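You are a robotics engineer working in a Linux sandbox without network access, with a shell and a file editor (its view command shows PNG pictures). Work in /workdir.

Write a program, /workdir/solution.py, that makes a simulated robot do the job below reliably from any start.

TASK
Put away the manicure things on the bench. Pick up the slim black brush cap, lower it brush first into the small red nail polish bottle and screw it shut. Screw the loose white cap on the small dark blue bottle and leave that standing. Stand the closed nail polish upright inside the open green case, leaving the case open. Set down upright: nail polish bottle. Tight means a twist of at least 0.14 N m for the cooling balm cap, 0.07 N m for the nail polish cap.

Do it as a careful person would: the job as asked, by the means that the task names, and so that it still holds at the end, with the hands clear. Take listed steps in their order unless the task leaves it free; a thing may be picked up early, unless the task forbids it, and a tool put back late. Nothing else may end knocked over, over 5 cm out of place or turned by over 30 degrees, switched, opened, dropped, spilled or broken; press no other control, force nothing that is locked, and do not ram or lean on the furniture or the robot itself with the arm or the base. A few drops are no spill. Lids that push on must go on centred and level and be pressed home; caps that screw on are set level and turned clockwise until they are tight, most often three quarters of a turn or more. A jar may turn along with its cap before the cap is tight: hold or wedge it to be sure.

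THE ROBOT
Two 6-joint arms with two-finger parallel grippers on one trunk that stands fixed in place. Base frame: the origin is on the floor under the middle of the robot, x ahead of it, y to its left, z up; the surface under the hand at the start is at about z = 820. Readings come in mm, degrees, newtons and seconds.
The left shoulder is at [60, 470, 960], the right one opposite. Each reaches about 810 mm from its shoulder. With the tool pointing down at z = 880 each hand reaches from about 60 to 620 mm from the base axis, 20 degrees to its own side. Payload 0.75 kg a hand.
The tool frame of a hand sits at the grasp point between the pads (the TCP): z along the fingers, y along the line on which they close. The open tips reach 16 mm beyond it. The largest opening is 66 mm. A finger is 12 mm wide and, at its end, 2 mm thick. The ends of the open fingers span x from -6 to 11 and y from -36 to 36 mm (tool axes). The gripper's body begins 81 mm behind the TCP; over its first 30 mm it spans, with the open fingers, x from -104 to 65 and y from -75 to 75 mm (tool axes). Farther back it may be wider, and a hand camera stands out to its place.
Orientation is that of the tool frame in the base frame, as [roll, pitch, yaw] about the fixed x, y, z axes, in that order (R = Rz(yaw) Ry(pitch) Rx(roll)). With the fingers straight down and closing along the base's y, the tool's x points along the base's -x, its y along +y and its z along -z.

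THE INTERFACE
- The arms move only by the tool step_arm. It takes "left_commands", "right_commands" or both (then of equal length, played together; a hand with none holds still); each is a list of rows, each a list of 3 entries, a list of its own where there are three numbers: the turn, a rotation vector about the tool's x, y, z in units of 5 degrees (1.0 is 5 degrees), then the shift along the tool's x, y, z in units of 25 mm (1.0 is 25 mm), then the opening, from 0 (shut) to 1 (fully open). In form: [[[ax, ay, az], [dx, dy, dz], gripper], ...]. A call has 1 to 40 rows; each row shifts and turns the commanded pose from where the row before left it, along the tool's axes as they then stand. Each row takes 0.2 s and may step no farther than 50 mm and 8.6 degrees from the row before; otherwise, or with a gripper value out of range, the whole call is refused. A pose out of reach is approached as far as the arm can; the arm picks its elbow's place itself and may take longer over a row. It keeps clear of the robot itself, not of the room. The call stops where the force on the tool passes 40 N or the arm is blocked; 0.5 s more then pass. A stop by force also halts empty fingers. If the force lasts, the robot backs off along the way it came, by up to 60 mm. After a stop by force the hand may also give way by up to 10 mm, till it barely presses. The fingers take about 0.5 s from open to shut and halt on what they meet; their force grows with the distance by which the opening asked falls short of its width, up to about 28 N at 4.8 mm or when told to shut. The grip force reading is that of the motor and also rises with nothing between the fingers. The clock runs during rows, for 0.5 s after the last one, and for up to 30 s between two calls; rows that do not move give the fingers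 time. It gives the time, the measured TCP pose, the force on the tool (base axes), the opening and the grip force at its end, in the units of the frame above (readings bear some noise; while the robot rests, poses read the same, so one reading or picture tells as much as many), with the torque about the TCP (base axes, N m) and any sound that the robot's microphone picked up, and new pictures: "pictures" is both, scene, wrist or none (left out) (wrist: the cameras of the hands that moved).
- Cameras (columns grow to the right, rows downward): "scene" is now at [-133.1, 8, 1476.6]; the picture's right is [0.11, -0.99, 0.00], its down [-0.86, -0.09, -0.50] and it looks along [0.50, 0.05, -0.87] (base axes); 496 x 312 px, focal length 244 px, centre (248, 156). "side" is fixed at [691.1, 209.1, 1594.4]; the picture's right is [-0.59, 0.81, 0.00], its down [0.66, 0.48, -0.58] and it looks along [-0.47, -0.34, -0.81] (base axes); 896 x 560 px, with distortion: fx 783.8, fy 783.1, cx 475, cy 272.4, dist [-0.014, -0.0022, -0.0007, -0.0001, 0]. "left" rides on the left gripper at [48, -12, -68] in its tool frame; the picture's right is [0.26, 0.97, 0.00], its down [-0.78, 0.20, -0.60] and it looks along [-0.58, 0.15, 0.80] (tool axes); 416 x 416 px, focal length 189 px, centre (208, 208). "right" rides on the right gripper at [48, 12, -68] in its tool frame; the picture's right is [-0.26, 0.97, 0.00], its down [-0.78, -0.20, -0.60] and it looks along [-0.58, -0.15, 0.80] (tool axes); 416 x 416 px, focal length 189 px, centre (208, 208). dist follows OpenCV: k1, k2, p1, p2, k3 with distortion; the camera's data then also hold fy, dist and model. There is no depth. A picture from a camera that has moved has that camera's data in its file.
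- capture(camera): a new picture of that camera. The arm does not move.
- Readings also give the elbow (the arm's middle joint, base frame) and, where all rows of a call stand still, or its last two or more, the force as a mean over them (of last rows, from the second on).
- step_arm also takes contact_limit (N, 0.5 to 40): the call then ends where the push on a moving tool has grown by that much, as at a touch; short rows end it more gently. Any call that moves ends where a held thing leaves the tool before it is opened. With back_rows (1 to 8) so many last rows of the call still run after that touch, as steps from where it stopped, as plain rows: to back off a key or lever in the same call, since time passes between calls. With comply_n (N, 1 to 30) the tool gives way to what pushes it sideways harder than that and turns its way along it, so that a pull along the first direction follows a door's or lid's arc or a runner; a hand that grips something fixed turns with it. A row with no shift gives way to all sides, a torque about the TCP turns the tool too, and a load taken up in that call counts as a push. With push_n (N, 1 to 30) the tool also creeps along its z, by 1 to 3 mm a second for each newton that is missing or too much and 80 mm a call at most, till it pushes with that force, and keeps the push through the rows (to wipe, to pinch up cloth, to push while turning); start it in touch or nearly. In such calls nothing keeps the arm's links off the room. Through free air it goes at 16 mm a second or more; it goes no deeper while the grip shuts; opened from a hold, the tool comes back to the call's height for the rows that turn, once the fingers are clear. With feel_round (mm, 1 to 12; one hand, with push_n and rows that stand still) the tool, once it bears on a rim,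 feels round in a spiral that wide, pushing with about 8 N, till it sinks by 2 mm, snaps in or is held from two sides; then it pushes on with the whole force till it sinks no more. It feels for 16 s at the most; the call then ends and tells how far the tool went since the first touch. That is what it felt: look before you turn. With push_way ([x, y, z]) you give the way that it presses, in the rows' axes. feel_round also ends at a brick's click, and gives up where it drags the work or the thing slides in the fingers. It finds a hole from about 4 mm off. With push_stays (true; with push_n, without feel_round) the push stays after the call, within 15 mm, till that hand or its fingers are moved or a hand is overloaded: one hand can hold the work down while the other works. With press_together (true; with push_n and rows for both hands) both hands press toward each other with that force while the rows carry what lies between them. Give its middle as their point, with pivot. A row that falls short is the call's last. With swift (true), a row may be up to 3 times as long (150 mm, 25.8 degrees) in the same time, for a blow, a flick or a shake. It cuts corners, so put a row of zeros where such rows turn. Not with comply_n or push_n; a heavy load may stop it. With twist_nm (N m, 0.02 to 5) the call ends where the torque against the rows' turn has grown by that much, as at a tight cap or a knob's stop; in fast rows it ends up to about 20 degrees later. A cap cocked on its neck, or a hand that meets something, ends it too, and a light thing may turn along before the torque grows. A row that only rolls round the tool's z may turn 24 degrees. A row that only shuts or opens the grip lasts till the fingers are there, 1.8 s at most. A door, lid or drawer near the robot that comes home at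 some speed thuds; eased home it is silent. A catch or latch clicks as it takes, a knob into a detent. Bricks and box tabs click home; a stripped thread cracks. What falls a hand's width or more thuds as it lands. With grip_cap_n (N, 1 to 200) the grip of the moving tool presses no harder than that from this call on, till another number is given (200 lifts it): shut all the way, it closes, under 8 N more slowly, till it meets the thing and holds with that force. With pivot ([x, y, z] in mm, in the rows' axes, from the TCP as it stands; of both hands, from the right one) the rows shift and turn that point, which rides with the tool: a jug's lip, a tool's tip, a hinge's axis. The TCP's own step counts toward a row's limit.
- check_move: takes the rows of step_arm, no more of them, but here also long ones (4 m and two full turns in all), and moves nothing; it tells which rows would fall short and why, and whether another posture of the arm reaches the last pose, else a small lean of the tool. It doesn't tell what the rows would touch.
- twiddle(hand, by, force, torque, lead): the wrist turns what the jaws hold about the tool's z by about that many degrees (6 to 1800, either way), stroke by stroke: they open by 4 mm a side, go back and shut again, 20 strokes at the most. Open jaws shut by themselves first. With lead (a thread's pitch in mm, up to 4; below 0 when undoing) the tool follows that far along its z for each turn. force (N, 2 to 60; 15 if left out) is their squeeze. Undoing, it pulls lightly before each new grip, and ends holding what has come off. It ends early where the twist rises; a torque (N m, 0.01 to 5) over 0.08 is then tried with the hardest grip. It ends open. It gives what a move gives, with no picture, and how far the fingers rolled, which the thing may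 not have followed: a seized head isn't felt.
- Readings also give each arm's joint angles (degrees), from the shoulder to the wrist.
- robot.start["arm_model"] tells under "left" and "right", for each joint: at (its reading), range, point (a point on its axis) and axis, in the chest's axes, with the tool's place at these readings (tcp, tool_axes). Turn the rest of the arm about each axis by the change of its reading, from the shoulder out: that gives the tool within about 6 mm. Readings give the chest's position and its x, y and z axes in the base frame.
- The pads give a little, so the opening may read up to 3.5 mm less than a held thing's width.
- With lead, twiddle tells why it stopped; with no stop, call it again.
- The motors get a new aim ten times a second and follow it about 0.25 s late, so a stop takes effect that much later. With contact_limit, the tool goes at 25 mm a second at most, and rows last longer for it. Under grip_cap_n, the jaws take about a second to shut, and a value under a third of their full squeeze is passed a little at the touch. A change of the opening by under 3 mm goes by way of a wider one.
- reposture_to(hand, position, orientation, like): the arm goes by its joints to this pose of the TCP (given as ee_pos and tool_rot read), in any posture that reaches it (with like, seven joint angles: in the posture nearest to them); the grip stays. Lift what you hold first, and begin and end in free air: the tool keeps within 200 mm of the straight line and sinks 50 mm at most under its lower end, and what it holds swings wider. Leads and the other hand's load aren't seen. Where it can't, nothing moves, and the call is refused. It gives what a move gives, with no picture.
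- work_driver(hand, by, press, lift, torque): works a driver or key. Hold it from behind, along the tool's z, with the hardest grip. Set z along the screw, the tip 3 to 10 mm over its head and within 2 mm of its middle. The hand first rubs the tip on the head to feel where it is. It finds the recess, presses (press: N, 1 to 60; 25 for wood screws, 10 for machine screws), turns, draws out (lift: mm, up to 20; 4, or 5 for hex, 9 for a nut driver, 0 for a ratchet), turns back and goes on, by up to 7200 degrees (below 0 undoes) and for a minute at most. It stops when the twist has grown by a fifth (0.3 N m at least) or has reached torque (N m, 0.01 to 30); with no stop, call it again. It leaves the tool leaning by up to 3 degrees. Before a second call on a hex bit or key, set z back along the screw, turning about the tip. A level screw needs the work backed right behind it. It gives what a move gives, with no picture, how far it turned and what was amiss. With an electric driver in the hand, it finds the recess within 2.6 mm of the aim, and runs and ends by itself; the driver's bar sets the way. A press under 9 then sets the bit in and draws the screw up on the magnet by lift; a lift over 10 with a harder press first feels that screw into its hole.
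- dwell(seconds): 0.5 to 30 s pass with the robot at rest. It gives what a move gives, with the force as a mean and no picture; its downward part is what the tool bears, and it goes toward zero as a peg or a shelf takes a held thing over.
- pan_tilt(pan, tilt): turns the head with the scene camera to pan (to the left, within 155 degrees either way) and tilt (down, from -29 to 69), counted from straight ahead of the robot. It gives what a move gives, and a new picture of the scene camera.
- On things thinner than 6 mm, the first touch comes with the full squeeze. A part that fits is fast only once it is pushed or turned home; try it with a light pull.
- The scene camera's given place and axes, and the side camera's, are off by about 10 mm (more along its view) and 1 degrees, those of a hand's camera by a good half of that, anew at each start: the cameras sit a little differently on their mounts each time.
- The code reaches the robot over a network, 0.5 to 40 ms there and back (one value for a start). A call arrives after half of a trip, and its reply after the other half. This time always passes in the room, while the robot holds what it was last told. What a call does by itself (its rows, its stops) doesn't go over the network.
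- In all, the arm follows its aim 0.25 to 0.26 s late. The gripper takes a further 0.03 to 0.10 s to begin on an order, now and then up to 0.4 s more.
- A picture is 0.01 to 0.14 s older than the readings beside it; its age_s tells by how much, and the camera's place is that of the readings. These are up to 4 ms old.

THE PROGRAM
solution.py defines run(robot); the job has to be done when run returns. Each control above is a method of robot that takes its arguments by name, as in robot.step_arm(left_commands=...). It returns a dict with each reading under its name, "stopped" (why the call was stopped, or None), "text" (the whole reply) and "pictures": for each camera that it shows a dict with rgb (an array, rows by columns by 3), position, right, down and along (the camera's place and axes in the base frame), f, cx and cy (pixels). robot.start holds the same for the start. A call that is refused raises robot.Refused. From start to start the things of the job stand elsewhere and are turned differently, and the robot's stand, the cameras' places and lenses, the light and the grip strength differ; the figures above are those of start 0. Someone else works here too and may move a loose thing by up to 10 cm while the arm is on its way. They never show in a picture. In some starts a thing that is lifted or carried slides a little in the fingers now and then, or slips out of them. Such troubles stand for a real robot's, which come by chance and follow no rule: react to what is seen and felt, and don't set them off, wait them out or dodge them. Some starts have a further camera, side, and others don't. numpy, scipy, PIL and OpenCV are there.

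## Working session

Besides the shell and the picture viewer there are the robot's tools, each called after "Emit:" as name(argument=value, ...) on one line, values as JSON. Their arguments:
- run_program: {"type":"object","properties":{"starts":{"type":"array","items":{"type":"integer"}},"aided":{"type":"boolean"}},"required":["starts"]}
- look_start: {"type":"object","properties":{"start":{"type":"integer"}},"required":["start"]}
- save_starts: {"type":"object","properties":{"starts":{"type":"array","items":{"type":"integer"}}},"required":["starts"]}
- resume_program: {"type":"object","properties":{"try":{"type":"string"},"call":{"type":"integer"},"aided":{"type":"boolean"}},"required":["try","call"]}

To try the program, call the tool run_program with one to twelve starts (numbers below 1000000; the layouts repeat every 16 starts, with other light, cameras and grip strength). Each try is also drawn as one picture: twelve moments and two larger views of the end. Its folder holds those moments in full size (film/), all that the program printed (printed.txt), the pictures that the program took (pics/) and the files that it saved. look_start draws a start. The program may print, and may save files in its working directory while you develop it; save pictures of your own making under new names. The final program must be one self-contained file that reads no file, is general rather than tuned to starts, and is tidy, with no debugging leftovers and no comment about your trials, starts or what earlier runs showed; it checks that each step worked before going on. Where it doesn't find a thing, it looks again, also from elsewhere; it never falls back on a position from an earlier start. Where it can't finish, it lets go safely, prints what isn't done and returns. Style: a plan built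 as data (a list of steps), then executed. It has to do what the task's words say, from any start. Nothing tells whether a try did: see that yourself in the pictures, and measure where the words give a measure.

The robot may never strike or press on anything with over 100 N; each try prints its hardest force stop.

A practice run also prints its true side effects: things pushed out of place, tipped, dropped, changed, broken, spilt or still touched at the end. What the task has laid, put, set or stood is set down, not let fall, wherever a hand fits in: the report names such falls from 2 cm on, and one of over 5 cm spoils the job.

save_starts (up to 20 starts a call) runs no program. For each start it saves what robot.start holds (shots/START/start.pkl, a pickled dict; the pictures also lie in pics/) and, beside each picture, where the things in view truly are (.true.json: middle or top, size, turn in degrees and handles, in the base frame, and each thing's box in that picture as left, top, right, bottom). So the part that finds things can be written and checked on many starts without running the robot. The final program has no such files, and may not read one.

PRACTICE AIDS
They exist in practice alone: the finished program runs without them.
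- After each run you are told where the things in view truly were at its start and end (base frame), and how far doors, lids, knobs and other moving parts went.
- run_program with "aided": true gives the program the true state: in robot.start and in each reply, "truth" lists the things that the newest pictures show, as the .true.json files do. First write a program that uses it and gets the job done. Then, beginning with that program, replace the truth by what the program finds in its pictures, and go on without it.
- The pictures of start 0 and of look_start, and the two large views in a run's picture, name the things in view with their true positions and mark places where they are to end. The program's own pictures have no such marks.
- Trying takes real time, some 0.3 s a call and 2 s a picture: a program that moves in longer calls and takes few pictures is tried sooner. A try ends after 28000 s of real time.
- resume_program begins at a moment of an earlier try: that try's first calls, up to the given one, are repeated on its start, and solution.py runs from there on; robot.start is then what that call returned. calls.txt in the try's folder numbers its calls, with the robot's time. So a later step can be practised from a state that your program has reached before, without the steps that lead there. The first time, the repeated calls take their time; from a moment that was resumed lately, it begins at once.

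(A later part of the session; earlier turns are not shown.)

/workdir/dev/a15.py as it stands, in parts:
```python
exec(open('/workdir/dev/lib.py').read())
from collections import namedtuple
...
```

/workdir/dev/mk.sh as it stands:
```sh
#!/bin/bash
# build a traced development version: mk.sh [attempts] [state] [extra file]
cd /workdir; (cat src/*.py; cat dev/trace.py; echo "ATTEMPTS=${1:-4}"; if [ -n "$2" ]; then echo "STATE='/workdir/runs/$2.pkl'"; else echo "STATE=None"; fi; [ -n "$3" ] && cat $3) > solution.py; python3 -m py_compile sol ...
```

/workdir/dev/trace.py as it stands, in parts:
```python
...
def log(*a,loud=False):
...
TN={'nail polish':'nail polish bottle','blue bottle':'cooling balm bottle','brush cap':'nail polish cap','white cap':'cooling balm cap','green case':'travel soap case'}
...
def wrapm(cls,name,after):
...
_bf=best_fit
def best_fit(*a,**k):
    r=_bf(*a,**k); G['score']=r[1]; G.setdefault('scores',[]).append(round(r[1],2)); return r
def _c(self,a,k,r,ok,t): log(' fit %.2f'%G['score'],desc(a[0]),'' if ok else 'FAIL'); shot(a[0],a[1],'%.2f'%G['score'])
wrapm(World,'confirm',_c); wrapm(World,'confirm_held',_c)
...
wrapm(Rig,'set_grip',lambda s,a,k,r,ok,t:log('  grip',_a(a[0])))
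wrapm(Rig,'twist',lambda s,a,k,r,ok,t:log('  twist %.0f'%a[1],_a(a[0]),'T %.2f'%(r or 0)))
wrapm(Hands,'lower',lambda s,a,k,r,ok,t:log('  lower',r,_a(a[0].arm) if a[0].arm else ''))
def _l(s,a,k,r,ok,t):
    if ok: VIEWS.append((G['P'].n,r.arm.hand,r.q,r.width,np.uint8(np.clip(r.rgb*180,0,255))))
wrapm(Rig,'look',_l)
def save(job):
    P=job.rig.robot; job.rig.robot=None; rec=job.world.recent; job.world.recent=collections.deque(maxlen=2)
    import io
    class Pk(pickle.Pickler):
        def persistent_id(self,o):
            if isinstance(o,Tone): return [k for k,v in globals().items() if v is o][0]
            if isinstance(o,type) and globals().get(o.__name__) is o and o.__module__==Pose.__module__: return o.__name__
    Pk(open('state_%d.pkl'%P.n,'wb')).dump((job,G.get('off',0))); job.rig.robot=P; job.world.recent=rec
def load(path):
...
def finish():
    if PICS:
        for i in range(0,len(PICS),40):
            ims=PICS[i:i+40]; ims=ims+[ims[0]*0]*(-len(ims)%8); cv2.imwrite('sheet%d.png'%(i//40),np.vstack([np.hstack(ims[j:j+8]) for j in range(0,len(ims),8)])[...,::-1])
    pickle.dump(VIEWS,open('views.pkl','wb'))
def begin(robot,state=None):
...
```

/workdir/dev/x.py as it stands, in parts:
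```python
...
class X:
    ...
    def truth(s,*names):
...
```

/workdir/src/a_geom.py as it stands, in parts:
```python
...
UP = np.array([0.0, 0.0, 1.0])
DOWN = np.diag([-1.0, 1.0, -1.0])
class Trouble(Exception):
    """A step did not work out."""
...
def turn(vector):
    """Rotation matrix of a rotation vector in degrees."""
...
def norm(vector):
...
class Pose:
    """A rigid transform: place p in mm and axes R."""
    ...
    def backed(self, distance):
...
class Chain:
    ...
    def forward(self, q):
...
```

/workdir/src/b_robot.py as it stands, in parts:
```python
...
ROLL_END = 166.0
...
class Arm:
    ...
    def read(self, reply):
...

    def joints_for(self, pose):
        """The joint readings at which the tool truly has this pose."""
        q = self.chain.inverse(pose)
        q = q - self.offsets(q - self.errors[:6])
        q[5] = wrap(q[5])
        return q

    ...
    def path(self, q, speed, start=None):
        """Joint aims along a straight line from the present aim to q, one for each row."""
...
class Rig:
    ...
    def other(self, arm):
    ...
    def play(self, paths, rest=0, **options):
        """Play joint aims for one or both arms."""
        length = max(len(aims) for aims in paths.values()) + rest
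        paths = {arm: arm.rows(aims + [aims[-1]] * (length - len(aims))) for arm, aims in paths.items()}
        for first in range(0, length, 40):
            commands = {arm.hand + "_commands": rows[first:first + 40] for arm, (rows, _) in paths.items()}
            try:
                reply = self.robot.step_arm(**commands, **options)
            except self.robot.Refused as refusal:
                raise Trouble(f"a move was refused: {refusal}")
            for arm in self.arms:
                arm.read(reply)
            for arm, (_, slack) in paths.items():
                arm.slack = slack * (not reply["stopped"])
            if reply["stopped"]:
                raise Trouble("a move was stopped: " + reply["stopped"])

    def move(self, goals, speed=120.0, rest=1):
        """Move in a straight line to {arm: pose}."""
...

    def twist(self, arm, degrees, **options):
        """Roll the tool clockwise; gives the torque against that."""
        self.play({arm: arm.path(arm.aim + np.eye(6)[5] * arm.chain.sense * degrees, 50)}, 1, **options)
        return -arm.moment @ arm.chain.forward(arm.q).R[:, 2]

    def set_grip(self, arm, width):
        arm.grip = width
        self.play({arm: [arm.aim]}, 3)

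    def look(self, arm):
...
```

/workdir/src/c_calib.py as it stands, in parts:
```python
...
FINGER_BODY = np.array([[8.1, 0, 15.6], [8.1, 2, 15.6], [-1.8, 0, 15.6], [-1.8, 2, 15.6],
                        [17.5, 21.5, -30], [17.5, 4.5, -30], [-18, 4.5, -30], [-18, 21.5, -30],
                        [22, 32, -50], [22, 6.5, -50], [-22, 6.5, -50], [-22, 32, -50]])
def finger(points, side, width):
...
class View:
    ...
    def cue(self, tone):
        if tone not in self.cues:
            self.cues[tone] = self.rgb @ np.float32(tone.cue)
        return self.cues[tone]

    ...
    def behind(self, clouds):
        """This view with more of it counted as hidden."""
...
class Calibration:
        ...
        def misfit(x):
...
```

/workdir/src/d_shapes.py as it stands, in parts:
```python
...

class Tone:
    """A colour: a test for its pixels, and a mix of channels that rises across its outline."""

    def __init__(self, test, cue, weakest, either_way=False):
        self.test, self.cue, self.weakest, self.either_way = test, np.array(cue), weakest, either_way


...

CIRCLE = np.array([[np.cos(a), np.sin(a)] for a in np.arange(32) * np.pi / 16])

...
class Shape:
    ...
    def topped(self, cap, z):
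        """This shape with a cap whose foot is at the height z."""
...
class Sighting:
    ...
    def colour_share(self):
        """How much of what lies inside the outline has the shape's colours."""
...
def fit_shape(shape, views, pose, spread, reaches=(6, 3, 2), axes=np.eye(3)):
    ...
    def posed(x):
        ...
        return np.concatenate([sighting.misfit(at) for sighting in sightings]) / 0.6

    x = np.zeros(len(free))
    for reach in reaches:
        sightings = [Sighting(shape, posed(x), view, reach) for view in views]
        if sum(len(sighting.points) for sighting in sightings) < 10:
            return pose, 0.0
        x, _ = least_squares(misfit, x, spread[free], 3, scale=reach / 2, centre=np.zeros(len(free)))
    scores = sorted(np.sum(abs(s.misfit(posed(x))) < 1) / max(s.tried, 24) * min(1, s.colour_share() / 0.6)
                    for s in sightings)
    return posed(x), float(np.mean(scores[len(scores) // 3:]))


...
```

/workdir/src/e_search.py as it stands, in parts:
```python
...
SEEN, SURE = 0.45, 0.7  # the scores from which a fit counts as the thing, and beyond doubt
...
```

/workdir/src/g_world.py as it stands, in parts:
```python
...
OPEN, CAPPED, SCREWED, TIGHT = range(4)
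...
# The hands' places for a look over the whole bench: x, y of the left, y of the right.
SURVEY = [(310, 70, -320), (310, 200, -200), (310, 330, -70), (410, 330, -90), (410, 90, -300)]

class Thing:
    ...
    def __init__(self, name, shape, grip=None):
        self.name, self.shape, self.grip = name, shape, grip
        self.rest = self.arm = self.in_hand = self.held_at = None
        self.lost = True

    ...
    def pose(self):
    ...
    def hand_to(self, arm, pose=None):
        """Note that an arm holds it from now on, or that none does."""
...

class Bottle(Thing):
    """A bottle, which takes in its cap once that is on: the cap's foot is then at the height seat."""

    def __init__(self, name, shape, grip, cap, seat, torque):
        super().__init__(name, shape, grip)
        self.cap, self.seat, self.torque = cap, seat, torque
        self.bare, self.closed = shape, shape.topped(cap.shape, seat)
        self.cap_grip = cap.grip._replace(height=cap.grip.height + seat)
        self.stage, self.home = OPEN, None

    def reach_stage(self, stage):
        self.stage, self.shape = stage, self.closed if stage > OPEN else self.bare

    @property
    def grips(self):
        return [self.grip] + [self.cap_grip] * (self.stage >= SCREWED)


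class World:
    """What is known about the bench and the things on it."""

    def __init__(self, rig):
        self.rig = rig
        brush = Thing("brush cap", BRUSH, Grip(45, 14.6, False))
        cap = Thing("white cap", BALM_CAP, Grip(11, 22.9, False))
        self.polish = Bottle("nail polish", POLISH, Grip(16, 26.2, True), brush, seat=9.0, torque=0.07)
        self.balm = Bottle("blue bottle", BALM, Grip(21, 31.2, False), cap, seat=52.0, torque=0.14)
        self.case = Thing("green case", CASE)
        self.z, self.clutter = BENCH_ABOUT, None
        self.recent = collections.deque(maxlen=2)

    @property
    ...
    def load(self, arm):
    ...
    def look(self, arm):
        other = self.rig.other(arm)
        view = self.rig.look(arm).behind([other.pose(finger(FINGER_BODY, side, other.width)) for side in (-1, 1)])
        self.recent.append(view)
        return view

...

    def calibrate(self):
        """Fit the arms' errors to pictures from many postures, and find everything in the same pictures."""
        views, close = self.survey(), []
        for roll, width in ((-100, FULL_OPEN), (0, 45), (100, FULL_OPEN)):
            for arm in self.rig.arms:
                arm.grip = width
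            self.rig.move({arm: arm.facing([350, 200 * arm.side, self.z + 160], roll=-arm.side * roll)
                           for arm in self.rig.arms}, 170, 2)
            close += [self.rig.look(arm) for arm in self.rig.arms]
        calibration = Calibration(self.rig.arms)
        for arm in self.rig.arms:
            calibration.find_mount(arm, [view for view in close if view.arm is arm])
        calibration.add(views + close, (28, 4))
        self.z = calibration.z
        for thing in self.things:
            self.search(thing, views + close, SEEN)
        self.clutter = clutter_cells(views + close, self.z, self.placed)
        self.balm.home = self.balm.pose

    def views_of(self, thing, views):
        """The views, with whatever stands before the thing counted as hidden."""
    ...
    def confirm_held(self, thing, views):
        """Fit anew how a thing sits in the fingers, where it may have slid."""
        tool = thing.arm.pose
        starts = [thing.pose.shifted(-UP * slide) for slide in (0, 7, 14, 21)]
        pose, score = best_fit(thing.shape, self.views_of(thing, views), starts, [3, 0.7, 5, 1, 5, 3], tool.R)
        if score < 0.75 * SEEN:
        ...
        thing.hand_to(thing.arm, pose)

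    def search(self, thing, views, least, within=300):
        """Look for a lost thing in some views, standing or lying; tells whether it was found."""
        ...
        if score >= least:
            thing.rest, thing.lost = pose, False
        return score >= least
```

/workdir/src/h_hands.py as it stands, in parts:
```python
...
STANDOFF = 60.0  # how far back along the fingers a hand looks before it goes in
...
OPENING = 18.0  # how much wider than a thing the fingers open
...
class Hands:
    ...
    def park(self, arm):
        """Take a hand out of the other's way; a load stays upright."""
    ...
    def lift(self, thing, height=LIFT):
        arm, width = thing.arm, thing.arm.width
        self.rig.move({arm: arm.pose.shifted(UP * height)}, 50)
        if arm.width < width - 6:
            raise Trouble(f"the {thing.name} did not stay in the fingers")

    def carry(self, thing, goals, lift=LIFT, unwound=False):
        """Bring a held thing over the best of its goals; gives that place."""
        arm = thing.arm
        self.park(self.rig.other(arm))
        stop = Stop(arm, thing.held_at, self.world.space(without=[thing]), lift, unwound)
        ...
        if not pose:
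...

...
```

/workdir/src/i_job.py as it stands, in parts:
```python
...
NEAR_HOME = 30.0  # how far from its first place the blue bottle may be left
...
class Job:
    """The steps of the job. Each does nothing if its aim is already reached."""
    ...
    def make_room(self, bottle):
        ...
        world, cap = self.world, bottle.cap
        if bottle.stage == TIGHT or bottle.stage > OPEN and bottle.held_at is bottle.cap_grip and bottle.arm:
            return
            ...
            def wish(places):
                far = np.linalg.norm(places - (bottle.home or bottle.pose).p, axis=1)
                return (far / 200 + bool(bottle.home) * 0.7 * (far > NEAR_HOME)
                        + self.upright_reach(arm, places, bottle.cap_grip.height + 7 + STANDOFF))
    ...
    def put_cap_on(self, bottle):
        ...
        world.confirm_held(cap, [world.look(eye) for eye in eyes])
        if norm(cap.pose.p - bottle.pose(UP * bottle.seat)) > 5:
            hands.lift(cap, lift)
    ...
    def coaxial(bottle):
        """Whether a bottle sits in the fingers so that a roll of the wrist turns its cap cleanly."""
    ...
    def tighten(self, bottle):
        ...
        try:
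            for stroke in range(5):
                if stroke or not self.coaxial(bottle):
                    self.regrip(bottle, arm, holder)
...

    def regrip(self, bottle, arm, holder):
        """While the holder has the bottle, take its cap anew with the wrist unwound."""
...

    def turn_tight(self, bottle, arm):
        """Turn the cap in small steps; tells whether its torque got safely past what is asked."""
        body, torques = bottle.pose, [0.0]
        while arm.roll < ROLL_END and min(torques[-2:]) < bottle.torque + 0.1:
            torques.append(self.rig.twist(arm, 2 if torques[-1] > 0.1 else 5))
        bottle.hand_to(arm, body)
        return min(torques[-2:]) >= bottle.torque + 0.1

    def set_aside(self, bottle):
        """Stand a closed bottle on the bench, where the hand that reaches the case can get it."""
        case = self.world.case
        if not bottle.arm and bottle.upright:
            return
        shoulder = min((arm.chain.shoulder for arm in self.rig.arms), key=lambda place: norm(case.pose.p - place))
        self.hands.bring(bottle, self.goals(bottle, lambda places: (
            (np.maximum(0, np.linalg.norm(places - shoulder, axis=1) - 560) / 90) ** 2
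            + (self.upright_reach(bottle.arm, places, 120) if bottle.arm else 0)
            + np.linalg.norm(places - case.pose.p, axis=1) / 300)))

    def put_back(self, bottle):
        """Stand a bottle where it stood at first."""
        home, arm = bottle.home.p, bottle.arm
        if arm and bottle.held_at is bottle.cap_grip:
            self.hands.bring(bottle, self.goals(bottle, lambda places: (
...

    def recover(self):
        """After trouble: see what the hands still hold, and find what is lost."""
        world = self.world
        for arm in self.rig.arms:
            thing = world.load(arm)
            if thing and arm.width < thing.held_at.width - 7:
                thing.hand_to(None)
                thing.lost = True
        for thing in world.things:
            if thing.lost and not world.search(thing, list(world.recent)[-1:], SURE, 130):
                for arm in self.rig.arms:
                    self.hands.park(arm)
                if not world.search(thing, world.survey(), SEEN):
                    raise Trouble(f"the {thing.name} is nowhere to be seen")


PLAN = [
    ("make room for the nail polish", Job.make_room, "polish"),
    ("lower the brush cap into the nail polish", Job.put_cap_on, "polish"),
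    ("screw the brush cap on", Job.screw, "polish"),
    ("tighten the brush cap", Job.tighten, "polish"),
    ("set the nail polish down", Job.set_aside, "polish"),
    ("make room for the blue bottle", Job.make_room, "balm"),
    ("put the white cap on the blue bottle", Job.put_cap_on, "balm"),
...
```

```bash
cd /workdir && python3 - <<'E'
import re
def sub(p,*pairs):
    s=open(p).read()
    for a,b in pairs:
        assert a in s,(p,a); s=s.replace(a,b)
    open(p,'w').write(s)
s=open('src/d_shapes.py').read()
old=s[s.index('class Tone:'):s.index('CIRCLE = ')]
new='''# A colour: a test for its pixels, a value that rises across its outline, and the least such rise.
Tone = collections.namedtuple("Tone", "test cue weakest either_way", defaults=[False])

RED = Tone(lambda r, g, b: (r > 1.7 * g + 0.03) & (r > 1.45 * b), lambda r, g, b: g - r, 0.1)
BLUE = Tone(lambda r, g, b: (b > 1.22 * r + 0.02) & (b > 1.12 * g) & (r < 0.7),
            lambda r, g, b: np.minimum(r, b), 0.1)
GREEN = Tone(lambda r, g, b: (g > 1.07 * r) & (g > 1.14 * b) & (r > 0.88 * b),
             lambda r, g, b: (r + b) / 2 - g, 0.05)
BLACK = Tone(lambda r, g, b: (r + g + b < 1.0) & (abs(r - b) < 0.09) & (abs(r - g) < 0.06),
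             lambda r, g, b: (r + g + b) / 3, 0.12)
WHITE = Tone(lambda r, g, b: (g > 0.3) & (abs(r - g) < 0.15 * g) & (b > 0.88 * g) & (b < 1.3 * g),
             lambda r, g, b: (r + g + b) / 3, 0.05, either_way=True)
HOLE = Tone(None, lambda r, g, b: r, 0.12)

'''
s=s.replace(old,new)
old=s[s.index("    scores = sorted(np.sum"):s.index("def best_fit")]
new='''    scores = sorted((np.sum(abs(s.misfit(posed(x))) < 1) / max(s.tried, 24) * min(1, s.colour_share() / 0.6),
                     min(s.tried, 60)) for s in sightings if s.tried)
    values, weights = np.transpose(scores[len(scores) // 3:])
    return posed(x), float(values @ weights / weights.sum())


'''
s=s.replace(old,new); open('src/d_shapes.py','w').write(s)
sub('src/c_calib.py',("self.rgb @ np.float32(tone.cue)","tone.cue(*cv2.split(self.rgb))"))
s=open('src/g_world.py').read()
old=s[s.index('class Bottle(Thing):'):s.index('class World:')]
new='''class Bottle(Thing):
    """A bottle, which takes in its cap once that is on. Seats are the heights of the cap's foot, loose and screwed."""

    def __init__(self, name, shape, grip, cap, seats, torque):
        super().__init__(name, shape, grip)
        self.bare, self.cap, self.seats, self.torque = shape, cap, seats, torque
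        self.home = None
        self.reach_stage(OPEN)

    def reach_stage(self, stage):
        self.stage, self.seat = stage, self.seats[stage >= SCREWED]
        self.shape = self.bare.topped(self.cap.shape, self.seat) if stage > OPEN else self.bare
        self.cap_grip = self.cap.grip._replace(height=self.cap.grip.height + self.seat)

    @property
    def grips(self):
        return [self.grip] + [self.cap_grip] * (self.stage >= SCREWED)

    @property
    def held_by_cap(self):
        return bool(self.arm) and self.held_at != self.grip


'''
s=s.replace(old,new).replace("seat=9.0, torque","seats=(10.0, 8.0), torque").replace("seat=52.0, torque","seats=(56.3, 53.0), torque"); open('src/g_world.py','w').write(s)
sub('src/i_job.py',("bottle.stage == TIGHT or bottle.stage > OPEN and bottle.held_at is bottle.cap_grip and bottle.arm","bottle.stage == TIGHT or bottle.held_by_cap"),
 ("if arm and bottle.held_at is bottle.cap_grip:","if bottle.held_by_cap:"),
 ("        if norm(cap.pose.p - bottle.pose(UP * bottle.seat)) > 5:","        if cap.pose.p[2] > bottle.pose.p[2] + bottle.seat + 7:"))
sub('dev/trace.py',("if isinstance(o,Tone): return","if type(o) is Tone: return"),
 ("def _c(self,a,k,r,ok,t): log(","""CASES=[]
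def _pre(name):
    f=getattr(World,name)
    def g(self,th,views):
        t=G['P'].truth.get(TN[th.name])
        CASES.append(dict(n=G['P'].n,name=th.name,stage=getattr(th,'stage',0),p=th.pose.p,R=th.pose.R,tool=th.arm and (th.arm.pose.p,th.arm.pose.R),truth=t,off=G.get('off',0),z=self.z,
            views=[(np.uint8(np.clip(v.rgb*160,0,255)),v.camera.p,v.camera.R,np.packbits(v.hidden),v.f,v.centre) for v in self.views_of(th,views)]))
        return f(self,th,views)
    setattr(World,name,g)
_pre('confirm'); _pre('confirm_held')
def _c(self,a,k,r,ok,t): log("""),
 ("    pickle.dump(VIEWS,open('views.pkl','wb'))","    pickle.dump(CASES,open('cases.pkl','wb'))"),
 ("""def _l(s,a,k,r,ok,t):
    if ok: VIEWS.append((G['P'].n,r.arm.hand,r.q,r.width,np.uint8(np.clip(r.rgb*180,0,255))))
wrapm(Rig,'look',_l)
""",""))
E
cat > dev/e11.py <<'E'
def tt(self,bottle,arm):
    P=G['P']; o=self.rig.other(arm); Z=[[0,0,0],[0,0,0],0]; body=bottle.pose
    def rd(r):
        arm.read(r); o.read(r); ax=arm.chain.forward(arm.q).R[:,2]
        return '%.2f/%.2f(%d)%s'%(-arm.moment@ax,o.moment@ax,P.truth[TN[bottle.cap.name]]['yaw'],'S' if r['stopped'] else '')
    def go(rows,**k): return rd(P.step_arm(**{arm.hand+'_commands':rows},**k))
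    R=lambda d:[[0,0,d/5],[0,0,0],0]
    log('start',go([Z]),loud=True)
    for tw in (0.05,0.08,0.11):
        q=arm.q[5]; a=go([R(3)]*14,twist_nm=tw); log('tw',tw,a,'turned %.0f'%(arm.q[5]-q),go([R(-6),Z]),loud=True)
    log('12',*[go([R(12),Z]) for i in range(6)],loud=True)
    log('2x8',*[go([R(8),R(8),Z,Z]) for i in range(5)],loud=True)
    log('back',*[go([R(-12),Z]) for i in range(6)],loud=True)
    log('fwd',*[go([R(12),Z]) for i in range(12)],loud=True)
    arm.slack*=0; bottle.hand_to(arm,body)
    return True
Job.turn_tight=tt
E
dev/mk.sh 2 "" dev/e11.py
```

```text
(no output)
```

Emit:
run_program(starts=[0], aided=true)

```text
start 0: the program ran to its end; ended at 475 s after 322 calls; force stops 0; side effects: none; picture: runs/015_start0/film.png
truly, at the start (base frame, mm): nail polish bottle middle [462.0, -185.0, 837.0], turned -163.0 degrees; cooling balm bottle middle [430.0, -12.0, 854.0], turned -52.0 degrees; travel soap case top [339.0, 160.0, 823.0], turned 179.0 degrees; travel soap case lid middle [338.0, 108.0, 887.0], turned to 120.0 degrees (shut 0.0, open 140.0); travel soap case middle [339.0, 160.0, 838.0], turned 179.0 degrees; cooling balm cap middle [340.0, 0.0, 829.0], turned -90.0 degrees; hand soap pump middle [554.0, 250.0, 975.0], slid to -0.0 (shut 0.0, open 12.0); nail polish cap middle [400.0, -200.0, 850.0], turned -90.0 degrees; hand soap bottle middle [565.0, 250.0, 886.0], turned -90.0 degrees; mouthwash cap middle [555.0, 370.0, 982.0], turned -90.0 degrees; mouthwash bottle middle [555.0, 370.0, 904.0], turned -90.0 degrees; lipstick cap middle [540.0, -270.0, 871.0], turned -90.0 degrees; wax pot middle [590.0, -72.0, 864.0], turned -110.0 degrees; nail tip stand middle [640.0, 155.0, 833.0],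 turned -90.0 degrees; makeup sponge middle [555.0, -200.0, 834.0]; lipstick middle [540.0, -270.0, 853.0], turned -90.0 degrees
truly, at the end (base frame, mm): nail polish bottle middle [340.0, 162.0, 841.0], turned 124.0 degrees; cooling balm bottle middle [430.0, -11.0, 854.0], turned -27.0 degrees; travel soap case top [339.0, 160.0, 823.0], turned 179.0 degrees; mouthwash cap middle [555.0, 370.0, 982.0], turned -90.0 degrees; nail polish cap middle [340.0, 162.0, 862.0], turned -101.0 degrees; travel soap case middle [339.0, 160.0, 838.0], turned 179.0 degrees; mouthwash bottle middle [555.0, 370.0, 904.0], turned -90.0 degrees; hand soap pump middle [554.0, 250.0, 975.0], slid to -0.0 (shut 0.0, open 12.0); towel tongs middle [522.0, -455.0, 828.0], turned -90.0 degrees; lipstick cap middle [540.0, -270.0, 871.0], turned -90.0 degrees; travel soap case lid middle [338.0, 108.0, 887.0], turned to 120.1 degrees (shut 0.0, open 140.0); lipstick middle [540.0, -270.0, 853.0], turned -90.0 degrees; sprung arm of the tongs middle [549.0, -470.0, 828.0], turned to 12.0 degrees (shut 0.0, open 12.0); hand soap bottle middle [565.0, 250.0, 886.0], turned -90.0 degrees; toothbrush middle [525.0, 534.0, 827.0], turned -86.0 degrees; makeup sponge middle [555.0, -200.0, 834.0]
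truly, parts that move: travel soap case lid turns from 0 (shut) to 140 (open) degrees: 120 at the start, 120 to 120.1 on the way, 120.1 at the end; hand soap pump slides from 0 (shut) to 12 (open) mm: -0 at the start, -0 to -0 on the way, -0 at the end; sprung arm of the tongs turns from 0 (shut) to 12 (open) degrees: 12 at the start, 12 to 12 on the way, 12 at the end; toothbrush key slides from 0 (shut) to 3 (open) mm: -0 at the start, -0 to -0 on the way, -0 at the end; right bench drawer slides from 0 (shut) to 400 (open) mm: 0 at the start, 0 to 0 on the way, 0 at the end; wax warmer dial turns from 0 (shut) to 180 (open) degrees: 0 at the start, 0 to 0 on the way, 0 at the end; middle bench drawer slides from 0 (shut) to 400 (open) mm: 0 at the start, 0 to 0 on the way, 0 at the end
[109 152s] start 0.04/-0.43(49)
[111 158s] tw 0.05 0.11/-0.03(35) turned 41 -0.04/-0.14(40)
[113 165s] tw 0.08 0.26/0.04(35) turned 41 -0.04/-0.07(39)
[115 172s] tw 0.11 0.34/0.03(34) turned 41 -0.27/-0.09(38)
[121 177s] 12 0.26/0.07(35) 0.35/0.04(35) 0.16/0.14(35) 0.15/0.02(35) 0.28/0.04(35) 0.16/-0.03(35)
[126 184s] 2x8 0.21/0.09(35) 0.26/0.15(35) 0.35/0.14(35) 0.18/0.13(35) 0.21/0.16(35)
[132 189s] back -0.26/0.08(45) 0.01/0.04(61) -0.14/0.05(77) 0.05/0.07(95) -0.11/0.03(110) -0.13/0.04(124)
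[144 200s] fwd 0.16/0.06(112) 0.15/0.10(96) 0.13/0.10(79) 0.00/0.09(62) 0.33/0.12(49) 0.11/0.11(36) 0.36/0.14(35) 0.22/0.22(35) 0.25/0.09(35) 0.33/0.12(35) 0.25/0.13(35) 0.17/0.20(35)
[226 334s] start -0.02/-0.20(169)
[228 339s] tw 0.05 -0.19/-0.30(150)S turned 24 -0.19/0.08(155)
[230 342s] tw 0.08 0.05/0.06(149)S turned 7 -0.22/-0.02(153)
[232 344s] tw 0.11 0.04/0.08(148)S turned 6 -0.39/0.01(152)
[238 350s] 12 0.54/0.30(146) 0.57/0.23(143) 0.62/0.39(142) 0.49/0.34(140) 0.53/0.40(139) 0.51/0.44(139)
[243 356s] 2x8 0.19/0.21(139) -0.00/-0.35(138)S -0.05/-0.29(138) 0.16/-0.27(138) 0.02/-0.33(138)
[249 362s] back 0.01/0.31(138) 0.08/0.35(138) -0.08/0.33(138) 0.09/0.26(138) 0.05/0.27(138) 0.11/0.26(138)
[261 373s] fwd 0.10/0.21(138) 0.01/0.22(138) -0.07/0.19(138) 0.11/0.21(138) -0.03/0.12(138) -0.07/0.11(138) 0.13/0.06(138) 0.06/0.07(138) -0.00/0.11(138) 0.14/0.09(138) -0.07/0.06(138) 0.14/0.21(138)
[266 388s] TROUBLE the blue bottle can't be made out in the fingers
[322 475s] DONE
```

```bash
cd /workdir && cut -c1-175 runs/015_start0/log.txt | grep -v "  settle" | sed -n '52,135p'
```

```text
[146 203s] == set the nail polish down
[147 208s]   travel l [291.4 380.6 202.2] q6 -7 F[11. -6.  4.] w44.2 off [1.4 0.6 2.2] 0.1s
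[148 215s]   travel r [320.  -70.9 102.7] q6 3 F[2. 2. 5.] w14.0 off [ 2.7  0.8 11.2] 0.2s
[149 215s]  fit 0.86 nail polish [319.  -68.9  41.1] tilt2.6 inhand[ 0.9  0.4 -0.3] a3.4 w14.0 | err[-1.   1.   1.8] tilt2 yaw103.0 
[153 219s]   lower True r [315.5 -71.   63.9] q6 3 F[ 7. 13. 15.] w14.0
[154 222s]   grip r [315.7 -71.1  64. ] q6 3 F[ 0. -1.  1.] w33.1
[156 224s]  fit 0.78 nail polish [314.8 -68.8   0. ] tilt0.0 | err[-0.1  0.8  0.8] tilt0 yaw104.0 
[156 224s] == make room for the blue bottle
[156 224s]  plan blue bottle 0.19 right lean12 q6 7 h21 1.0s
[157 228s]   travel r [421.  -24.9  98.4] q6 7 F[2. 3. 5.] w49.1 off [ 0.6  0.8 11.9] 0.0s
[158 228s]  fit 0.78 blue bottle [430.1 -15.6   0. ] tilt0.0 | err[0.1 0.  0.1] tilt0 yaw-52.0 
[162 233s]   grip r [429.6 -16.   27.5] q6 7 F[-6. -7.  2.] w30.6
[164 237s]   travel r [394.8 -58.3  57.8] q6 -46 F[14. 17. -3.] w24.5 off [-0.2  2.4  2.3] 0.1s
[165 237s]  fit 0.59 blue bottle [394.2 -57.3   9. ] tilt0.6 inhand[ 4.6  0.5 20.5] a12.3 w24.5 | err[-0.5 -1.4  6.1] tilt1 yaw-9.0 
[169 242s]   lower False r [395.7 -60.4  55.3] q6 -48 F[ 6.  8. 16.] w24.0
[170 244s]   grip r [395.7 -59.9  55.7] q6 -48 F[-5. -5. -1.] w49.0
[172 246s]  fit 0.83 blue bottle [396.8 -56.2   0. ] tilt0.0 | err[-0.2  0.5  0.1] tilt0 yaw-9.0 
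[172 246s] == put the white cap on the blue bottle
[172 246s]  plan white cap 0.29 right lean0 q6 149 h11 0.5s
[173 255s]   travel r [341.6  -1.7  85.6] q6 150 F[2. 3. 5.] w41.3 off [1.6 1.  7.6] 0.1s
[174 255s]  fit 0.92 white cap [340.3  -2.7   0. ] tilt0.0 | err[ 0.3  0.9 -0.3] tilt0 yaw-90.0 
[181 262s]   grip r [339.9  -2.5  19.1] q6 149 F[-10. -18.   1.] w21.7
[184 276s]   travel r [398.  -54.1 112.2] q6 -160 F[15. 18.  2.] w21.8 off [0.9 1.9 2.8] 0.5s
[185 276s]  fit 0.50 blue bottle [397.1 -55.9   0. ] tilt0.0 | err[0.1 0.7 0.1] tilt0 yaw-9.0 
[186 281s]   travel l [228.   64.1  69.7] q6 56 F[ 1. -2.  6.] w66.3 off [ 2.2 -1.4 -0.3] 0.1s
[188 281s]  fit 0.82 white cap [398.3 -53.8  92.8] tilt3.1 inhand[0.2 0.  1.8] a2.6 w21.8 | err[-1.   0.6  0.5] tilt1 yaw-150.0 
[188 281s]  fit 0.67 blue bottle [396.9 -56.1   0. ] tilt0.0 | err[-0.1  0.6  0.1] tilt0 yaw-9.0 
[196 287s]  fit 0.80 white cap [396.5 -56.3  71. ] tilt0.9 inhand[0.  0.  2.1] a2.9 w21.8 | err[-0.5  0.2  0.7] tilt2 yaw-150.0 
[196 287s]  fit 0.63 blue bottle [397.3 -56.3   0. ] tilt0.0 | err[0.3 0.3 0.1] tilt0 yaw-9.0 
[202 290s]  fit 0.80 white cap [397.5 -56.1  72.1] tilt1.0 inhand[0.  0.  2.1] a2.9 w21.8 | err[-0.6  0.4  0.8] tilt2 yaw-150.0 
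[202 290s]  fit 0.64 blue bottle [397.  -56.3   0. ] tilt0.0 | err[-0.   0.3  0.1] tilt0 yaw-9.0 
[207 294s]   lower True r [397.6 -56.6  77.1] q6 -160 F[10. 10. 15.] w21.8
[209 294s]  fit 0.83 white cap [397.7 -56.3  57.2] tilt2.1 inhand[0.1 0.1 1.9] a3.4 w21.8 | err[-0.4  0.1 -0.1] tilt2 yaw-150.0 
[209 294s] == screw the white cap on
[210 296s]   travel l [225.4  64.7  66.7] q6 56 F[  4. -10.  -4.] w66.3 off [-0.3 -0.5 -3.3] 0.0s
[212 305s]   twist 326 r [400.4 -53.4  74.4] q6 166 F[ 2.  1. 10.] w21.8 T 0.06
[215 307s] == tighten the white cap
[216 312s]   travel l [285.8 380.6 194.5] q6 -7 F[  1.  -1. -10.] w66.3 off [-4.2  0.6 -5.5] 0.1s
[218 323s]   travel r [359.7 -39.3 140.7] q6 -149 F[12. 12. -3.] w21.8 off [-0.1 -0.5 -8.6] 0.2s
[219 328s]   travel l [361.4  50.6 140.3] q6 96 F[-11.  11.  -0.] w48.7 off [ 1.5  3.6 -7.1] 0.1s
[221 328s]  fit 0.63 blue bottle [360.3  11.1  88. ] tilt43.6 inhand[-0.1 -0.1 -0.7] a0.9 w21.8 | err[1.  0.2 0.7] tilt44 yaw-170.0 
[225 334s]   grip l [360.9   0.9 107.6] q6 93 F[-12.  13.   1.] w30.9
[226 334s] start -0.02/-0.20(169)
[227 338s] STOP stopped in row 10 (right hand): the torque grew by the amount asked; the commanded pose is now the measured one
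[228 339s] tw 0.05 -0.19/-0.30(150)S turned 24 -0.19/0.08(155)
[229 341s] STOP stopped in row 4 (right hand): the torque grew by the amount asked; the commanded pose is now the measured one
[230 342s] tw 0.08 0.05/0.06(149)S turned 7 -0.22/-0.02(153)
[231 343s] STOP stopped in row 4 (right hand): the torque grew by the amount asked; the commanded pose is now the measured one
[232 344s] tw 0.11 0.04/0.08(148)S turned 6 -0.39/0.01(152)
[238 350s] 12 0.54/0.30(146) 0.57/0.23(143) 0.62/0.39(142) 0.49/0.34(140) 0.53/0.40(139) 0.51/0.44(139)
[240 352s] STOP stopped in row 4 (right hand): the held thing left the tool; the commanded pose is now the measured one
[243 356s] 2x8 0.19/0.21(139) -0.00/-0.35(138)S -0.05/-0.29(138) 0.16/-0.27(138) 0.02/-0.33(138)
[249 362s] back 0.01/0.31(138) 0.08/0.35(138) -0.08/0.33(138) 0.09/0.26(138) 0.05/0.27(138) 0.11/0.26(138)
[261 373s] fwd 0.10/0.21(138) 0.01/0.22(138) -0.07/0.19(138) 0.11/0.21(138) -0.03/0.12(138) -0.07/0.11(138) 0.13/0.06(138) 0.06/0.07(138) -0.00/0.11(138) 0.14/0.09(138) -0.07/
[262 374s]   grip l [368.4   4.7 106.8] q6 94 F[ 5. -3.  1.] w49.3
[263 376s] == leave the blue bottle standing in its place
[264 381s]   travel l [289.3 380.9 203.3] q6 -7 F[11. -6.  4.] w49.3 off [-0.7  0.9  3.3] 0.1s
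[265 388s]   travel r [409.1 -33.2  99.5] q6 -81 F[-15. -21.  -4.] w0.0 off [ 1.4  0.8 -0.3] 0.1s
[266 388s]  fit 0.23 blue bottle [406.2 -39.1  27.7] tilt0.1 inhand[ 2.6  6.2 -2.7] a1.8 w0.0 | err[26.3  8.5 45.8] tilt90 yaw-171.0 FAIL
[266 388s] TROUBLE the blue bottle can't be made out in the fingers
[266 388s]  search False 1 blue bottle [406.2 -39.1  27.7] tilt0.1 | err[26.3  8.5 45.8] tilt90 yaw-171.0
[267 393s]   travel r [ 289.9 -379.7  201.1] q6 -1 F[9. 4. 3.] w0.0 off [-0.1  0.3  1.1] 0.1s
[282 405s]  search True 10 blue bottle [375.6 -14.5  15.6] tilt90.0 | err[ 0.7 -0.6 -0.4] tilt90 yaw-171.0
[282 405s] == make room for the nail polish
[282 405s] == lower the brush cap into the nail polish
[282 405s] == screw the brush cap on
[282 405s] == tighten the brush cap
[282 405s] == set the nail polish down
[282 405s] == make room for the blue bottle
[282 405s] == put the white cap on the blue bottle
[282 405s] == screw the white cap on
[282 405s] == tighten the white cap
[282 405s] == leave the blue bottle standing in its place
[282 405s]  plan blue bottle 1.47 right lean48 q6 75 h64 0.9s
[283 410s]   travel l [292.2 378.7 200.1] q6 -7 F[11. -5.  4.] w49.3 off [ 2.2 -1.3  0.1] 0.0s
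[284 415s]   travel r [ 395.9 -124.4   68.5] q6 78 F[3. 1. 5.] w40.7 off [ 4.3 -2.3  3.1] 0.1s
[285 415s]  fit 0.89 blue bottle [375.  -14.4  15.6] tilt90.0 | err[ 0.4 -0.5 -0.4] tilt90 yaw-171.0 
[291 421s]   grip r [386.1 -81.3  21.3] q6 76 F[-10.  -9.   4.] w22.0
[293 428s]   travel r [431.5 -21.3 104.9] q6 -86 F[-10. -10.   1.] w22.0 off [1.2 0.2 9.1] 0.1s
[294 428s]  fit 0.71 blue bottle [432.9 -15.   36.3] tilt1.5 inhand[-1.7 -0.9  2.1] a50.0 w22.0 | err[0.7 1.5 0.4] tilt1 yaw-27.0 
[297 432s]   lower True r [428.4 -21.9  69.1] q6 -95 F[2. 0. 5.] w22.0
[298 434s]   grip r [428.5 -21.8  69.3] q6 -95 F[-5. -3. -0.] w41.3
[300 436s]  fit 0.67 blue bottle [430.5 -12.9   0. ] tilt0.0 | err[0.5 1.7 0.1] tilt0 yaw-27.0 
[300 436s] == stand the nail polish in the case
```

View /workdir/runs/015_start0/sheet1.png

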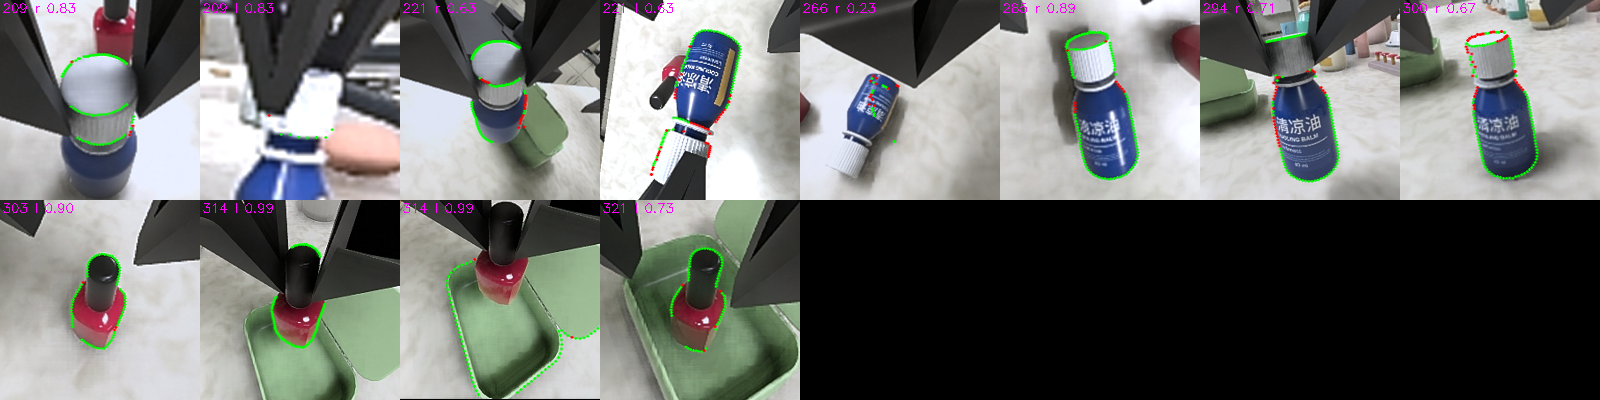

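```bash
cd /workdir && cat > dev/sub.py <<'E'
def sub(p,*pairs):
    p='/workdir/'+p; s=open(p).read()
    for a,b in pairs:
        if isinstance(a,tuple):
            i=s.index(a[0]); j=s.index(a[1],i) if a[1] else len(s); s=s[:i]+b+s[j:]
        else:
            assert a in s,(p,a); s=s.replace(a,b)
    open(p,'w').write(s)
E
python3 - <<'E'
import sys; sys.path.insert(0,'/workdir/dev')
from sub import sub
sub('src/b_robot.py',
('"""Play joint aims for one or both arms."""','"""Play joint aims for one or both arms; tells whether a twist limit ended them."""'),
('''            if reply["stopped"]:
                raise Trouble("a move was stopped: " + reply["stopped"])
''','''            if reply["stopped"] and "twist_nm" in options and "torque" in reply["stopped"]:
                return True
            if reply["stopped"]:
                raise Trouble("a move was " + reply["stopped"])
        return False
'''),
(('    def twist(self','    def set_grip'),'''    def twist(self, arm, degrees, step=8.0, **options):
        """Roll the tool clockwise, by a step each row."""
        rolls = np.linspace(0, degrees, int(degrees / step) + 2)[1:]
        return self.play({arm: [arm.aim + [0, 0, 0, 0, 0, arm.chain.sense * r] for r in rolls]}, 1, **options)

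'''),
('''    def joints_for(self, pose):''','''    @property
    def torque(self):
        """The last motor's clockwise torque, friction included."""
        return -self.moment @ self.chain.forward(self.q).R[:, 2]

    def holds(self, grip):
        return self.grip == 0 and self.width > 0.45 * grip.width

    def joints_for(self, pose):'''))
sub('src/i_job.py',
(('        try:\n            for stroke','    def regrip'),'''        for _ in range(6):
            try:
                if not (arm.holds(bottle.cap_grip) and self.coaxial(bottle) and arm.roll < 0):
                    self.regrip(bottle, arm, holder)
                if bottle.stage == TIGHT or self.turn_tight(bottle, arm):
                    bottle.reach_stage(TIGHT)
                    break
            except Trouble:
                if not holder.holds(bottle.grip):
                    break
        if arm.holds(bottle.cap_grip) or not holder.holds(bottle.grip):
            rig.set_grip(holder, bottle.grip.width + OPENING)
            rig.move({holder: holder.pose.backed(STANDOFF)}, 70)
        if bottle.stage < TIGHT:
            raise Trouble(f"the {bottle.cap.name} did not get tight")

'''),
(('    def turn_tight','    def set_aside'),'''    def turn_tight(self, bottle, arm):
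        """Turn the cap until the twist stops the hand twice, or the fingers slip on it against enough torque.

        The joint's friction comes and goes in the torque's readings, so the least of many counts.
        """
        body, stops, torques = bottle.pose, 0, []
        try:
            while stops < 2 and arm.roll < ROLL_END - 6:
                measuring = 0 < len(torques) < 11
                degrees = min(4 if measuring else 100, ROLL_END - arm.roll)
                stopped = self.rig.twist(arm, degrees, 3.5, twist_nm=max(bottle.torque, 0.1))
                stops = stops + 1 if stopped else 0
                torques = [] if stopped else torques * measuring + [arm.torque]
                if len(torques) == 11 and min(torques) > bottle.torque + 0.02 or arm.torque > bottle.torque + 0.33:
                    return True
            return stops == 2
        finally:
            bottle.hand_to(arm, body)

'''),
(('    def recover','PLAN = '),'''    def recover(self):
        """After trouble: see what the hands still hold, and find what is lost."""
        world = self.world
        for arm in self.rig.arms:
            thing = world.load(arm)
            if thing and not arm.holds(thing.held_at):
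                thing.hand_to(None)
                thing.lost = thing.dropped = True
        free = [arm for arm in self.rig.arms if not world.load(arm)]
        for arms in (free, self.rig.arms):
            lost = [thing for thing in world.things if thing.lost]
            if lost and arms:
                for arm in sorted(self.rig.arms, key=lambda arm: arm.pose.p[2]):
                    self.hands.park(arm)
                views = world.survey(arms)
                for thing in lost:
                    world.search(thing, views, SEEN)
        for thing in world.things:
            if thing.lost:
                raise Trouble(f"the {thing.name} is nowhere to be seen")


'''),
('''                far = np.linalg.norm(places - (bottle.home or bottle.pose).p, axis=1)
                return (far / 200 + bool(bottle.home) * 0.7 * (far > NEAR_HOME)''','''                far = np.linalg.norm(places - bottle.home, axis=1)
                return (far / 200 + 0.7 * (bottle is world.balm and far > NEAR_HOME)'''),
('home, arm = bottle.home.p, bottle.arm','home, arm = bottle.home, bottle.arm'))
sub('src/g_world.py',
("        self.rest = self.arm = self.in_hand = self.held_at = None\n        self.lost = True","        self.home = self.rest = self.arm = self.in_hand = self.held_at = None\n        self.lost, self.dropped = True, False"),
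("        self.home = None\n",""),
("        self.recent = collections.deque(maxlen=2)\n",""),
(("        view = self.rig.look(arm).behind","    def calibrate"),'''        return self.rig.look(arm).behind([other.pose(finger(FINGER_BODY, side, other.width)) for side in (-1, 1)])

    def survey(self, arms):
        """Look over the bench with some hands."""
        views, tilted = [], turn([0, -20, 0]) @ DOWN
        for x, y in SURVEY:
            self.rig.move({arm: Pose([x, y[arm.side < 0], self.z + 210], tilted) for arm in arms}, 170, 2)
            views += [self.rig.look(arm) for arm in arms]
        return views

'''),
("SURVEY = [(310, 70, -320), (310, 200, -200), (310, 330, -70), (410, 330, -90), (410, 90, -300)]","SURVEY = [(310, (70, -320)), (310, (200, -200)), (310, (330, -70)), (410, (330, -90)), (410, (90, -300))]"),
("self.survey(), []","self.survey(self.rig.arms), []"),
("        self.balm.home = self.balm.pose\n",""),
('''            thing.lost = True
            raise''','''            thing.lost = True
            self.search(thing, views, SURE, 130)
            raise'''),
("(0, 7, 14, 21)]","(0, 7, 14, 21, 28)]"),
('''            thing.rest, thing.lost = pose, False
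''','''            thing.rest, thing.lost = pose, False
            if thing.home is None or thing.upright and not thing.dropped:
                thing.home = pose.p
            thing.dropped = False
'''))
sub('src/h_hands.py',('''        arm, width = thing.arm, thing.arm.width
''','''        arm = thing.arm
'''),("if arm.width < width - 6:","if not arm.holds(thing.held_at):"))
sub('dev/trace.py',("; rec=job.world.recent; job.world.recent=collections.deque(maxlen=2)",""),("; job.world.recent=rec",""),
("'T %.2f'%(r or 0)","r,'T %.2f'%a[0].torque,G['P'].truth.get('nail polish cap',{}).get('yaw'),G['P'].truth.get('cooling balm cap',{}).get('yaw')"))
E
dev/mk.sh 6
```

```text
(no output)
```

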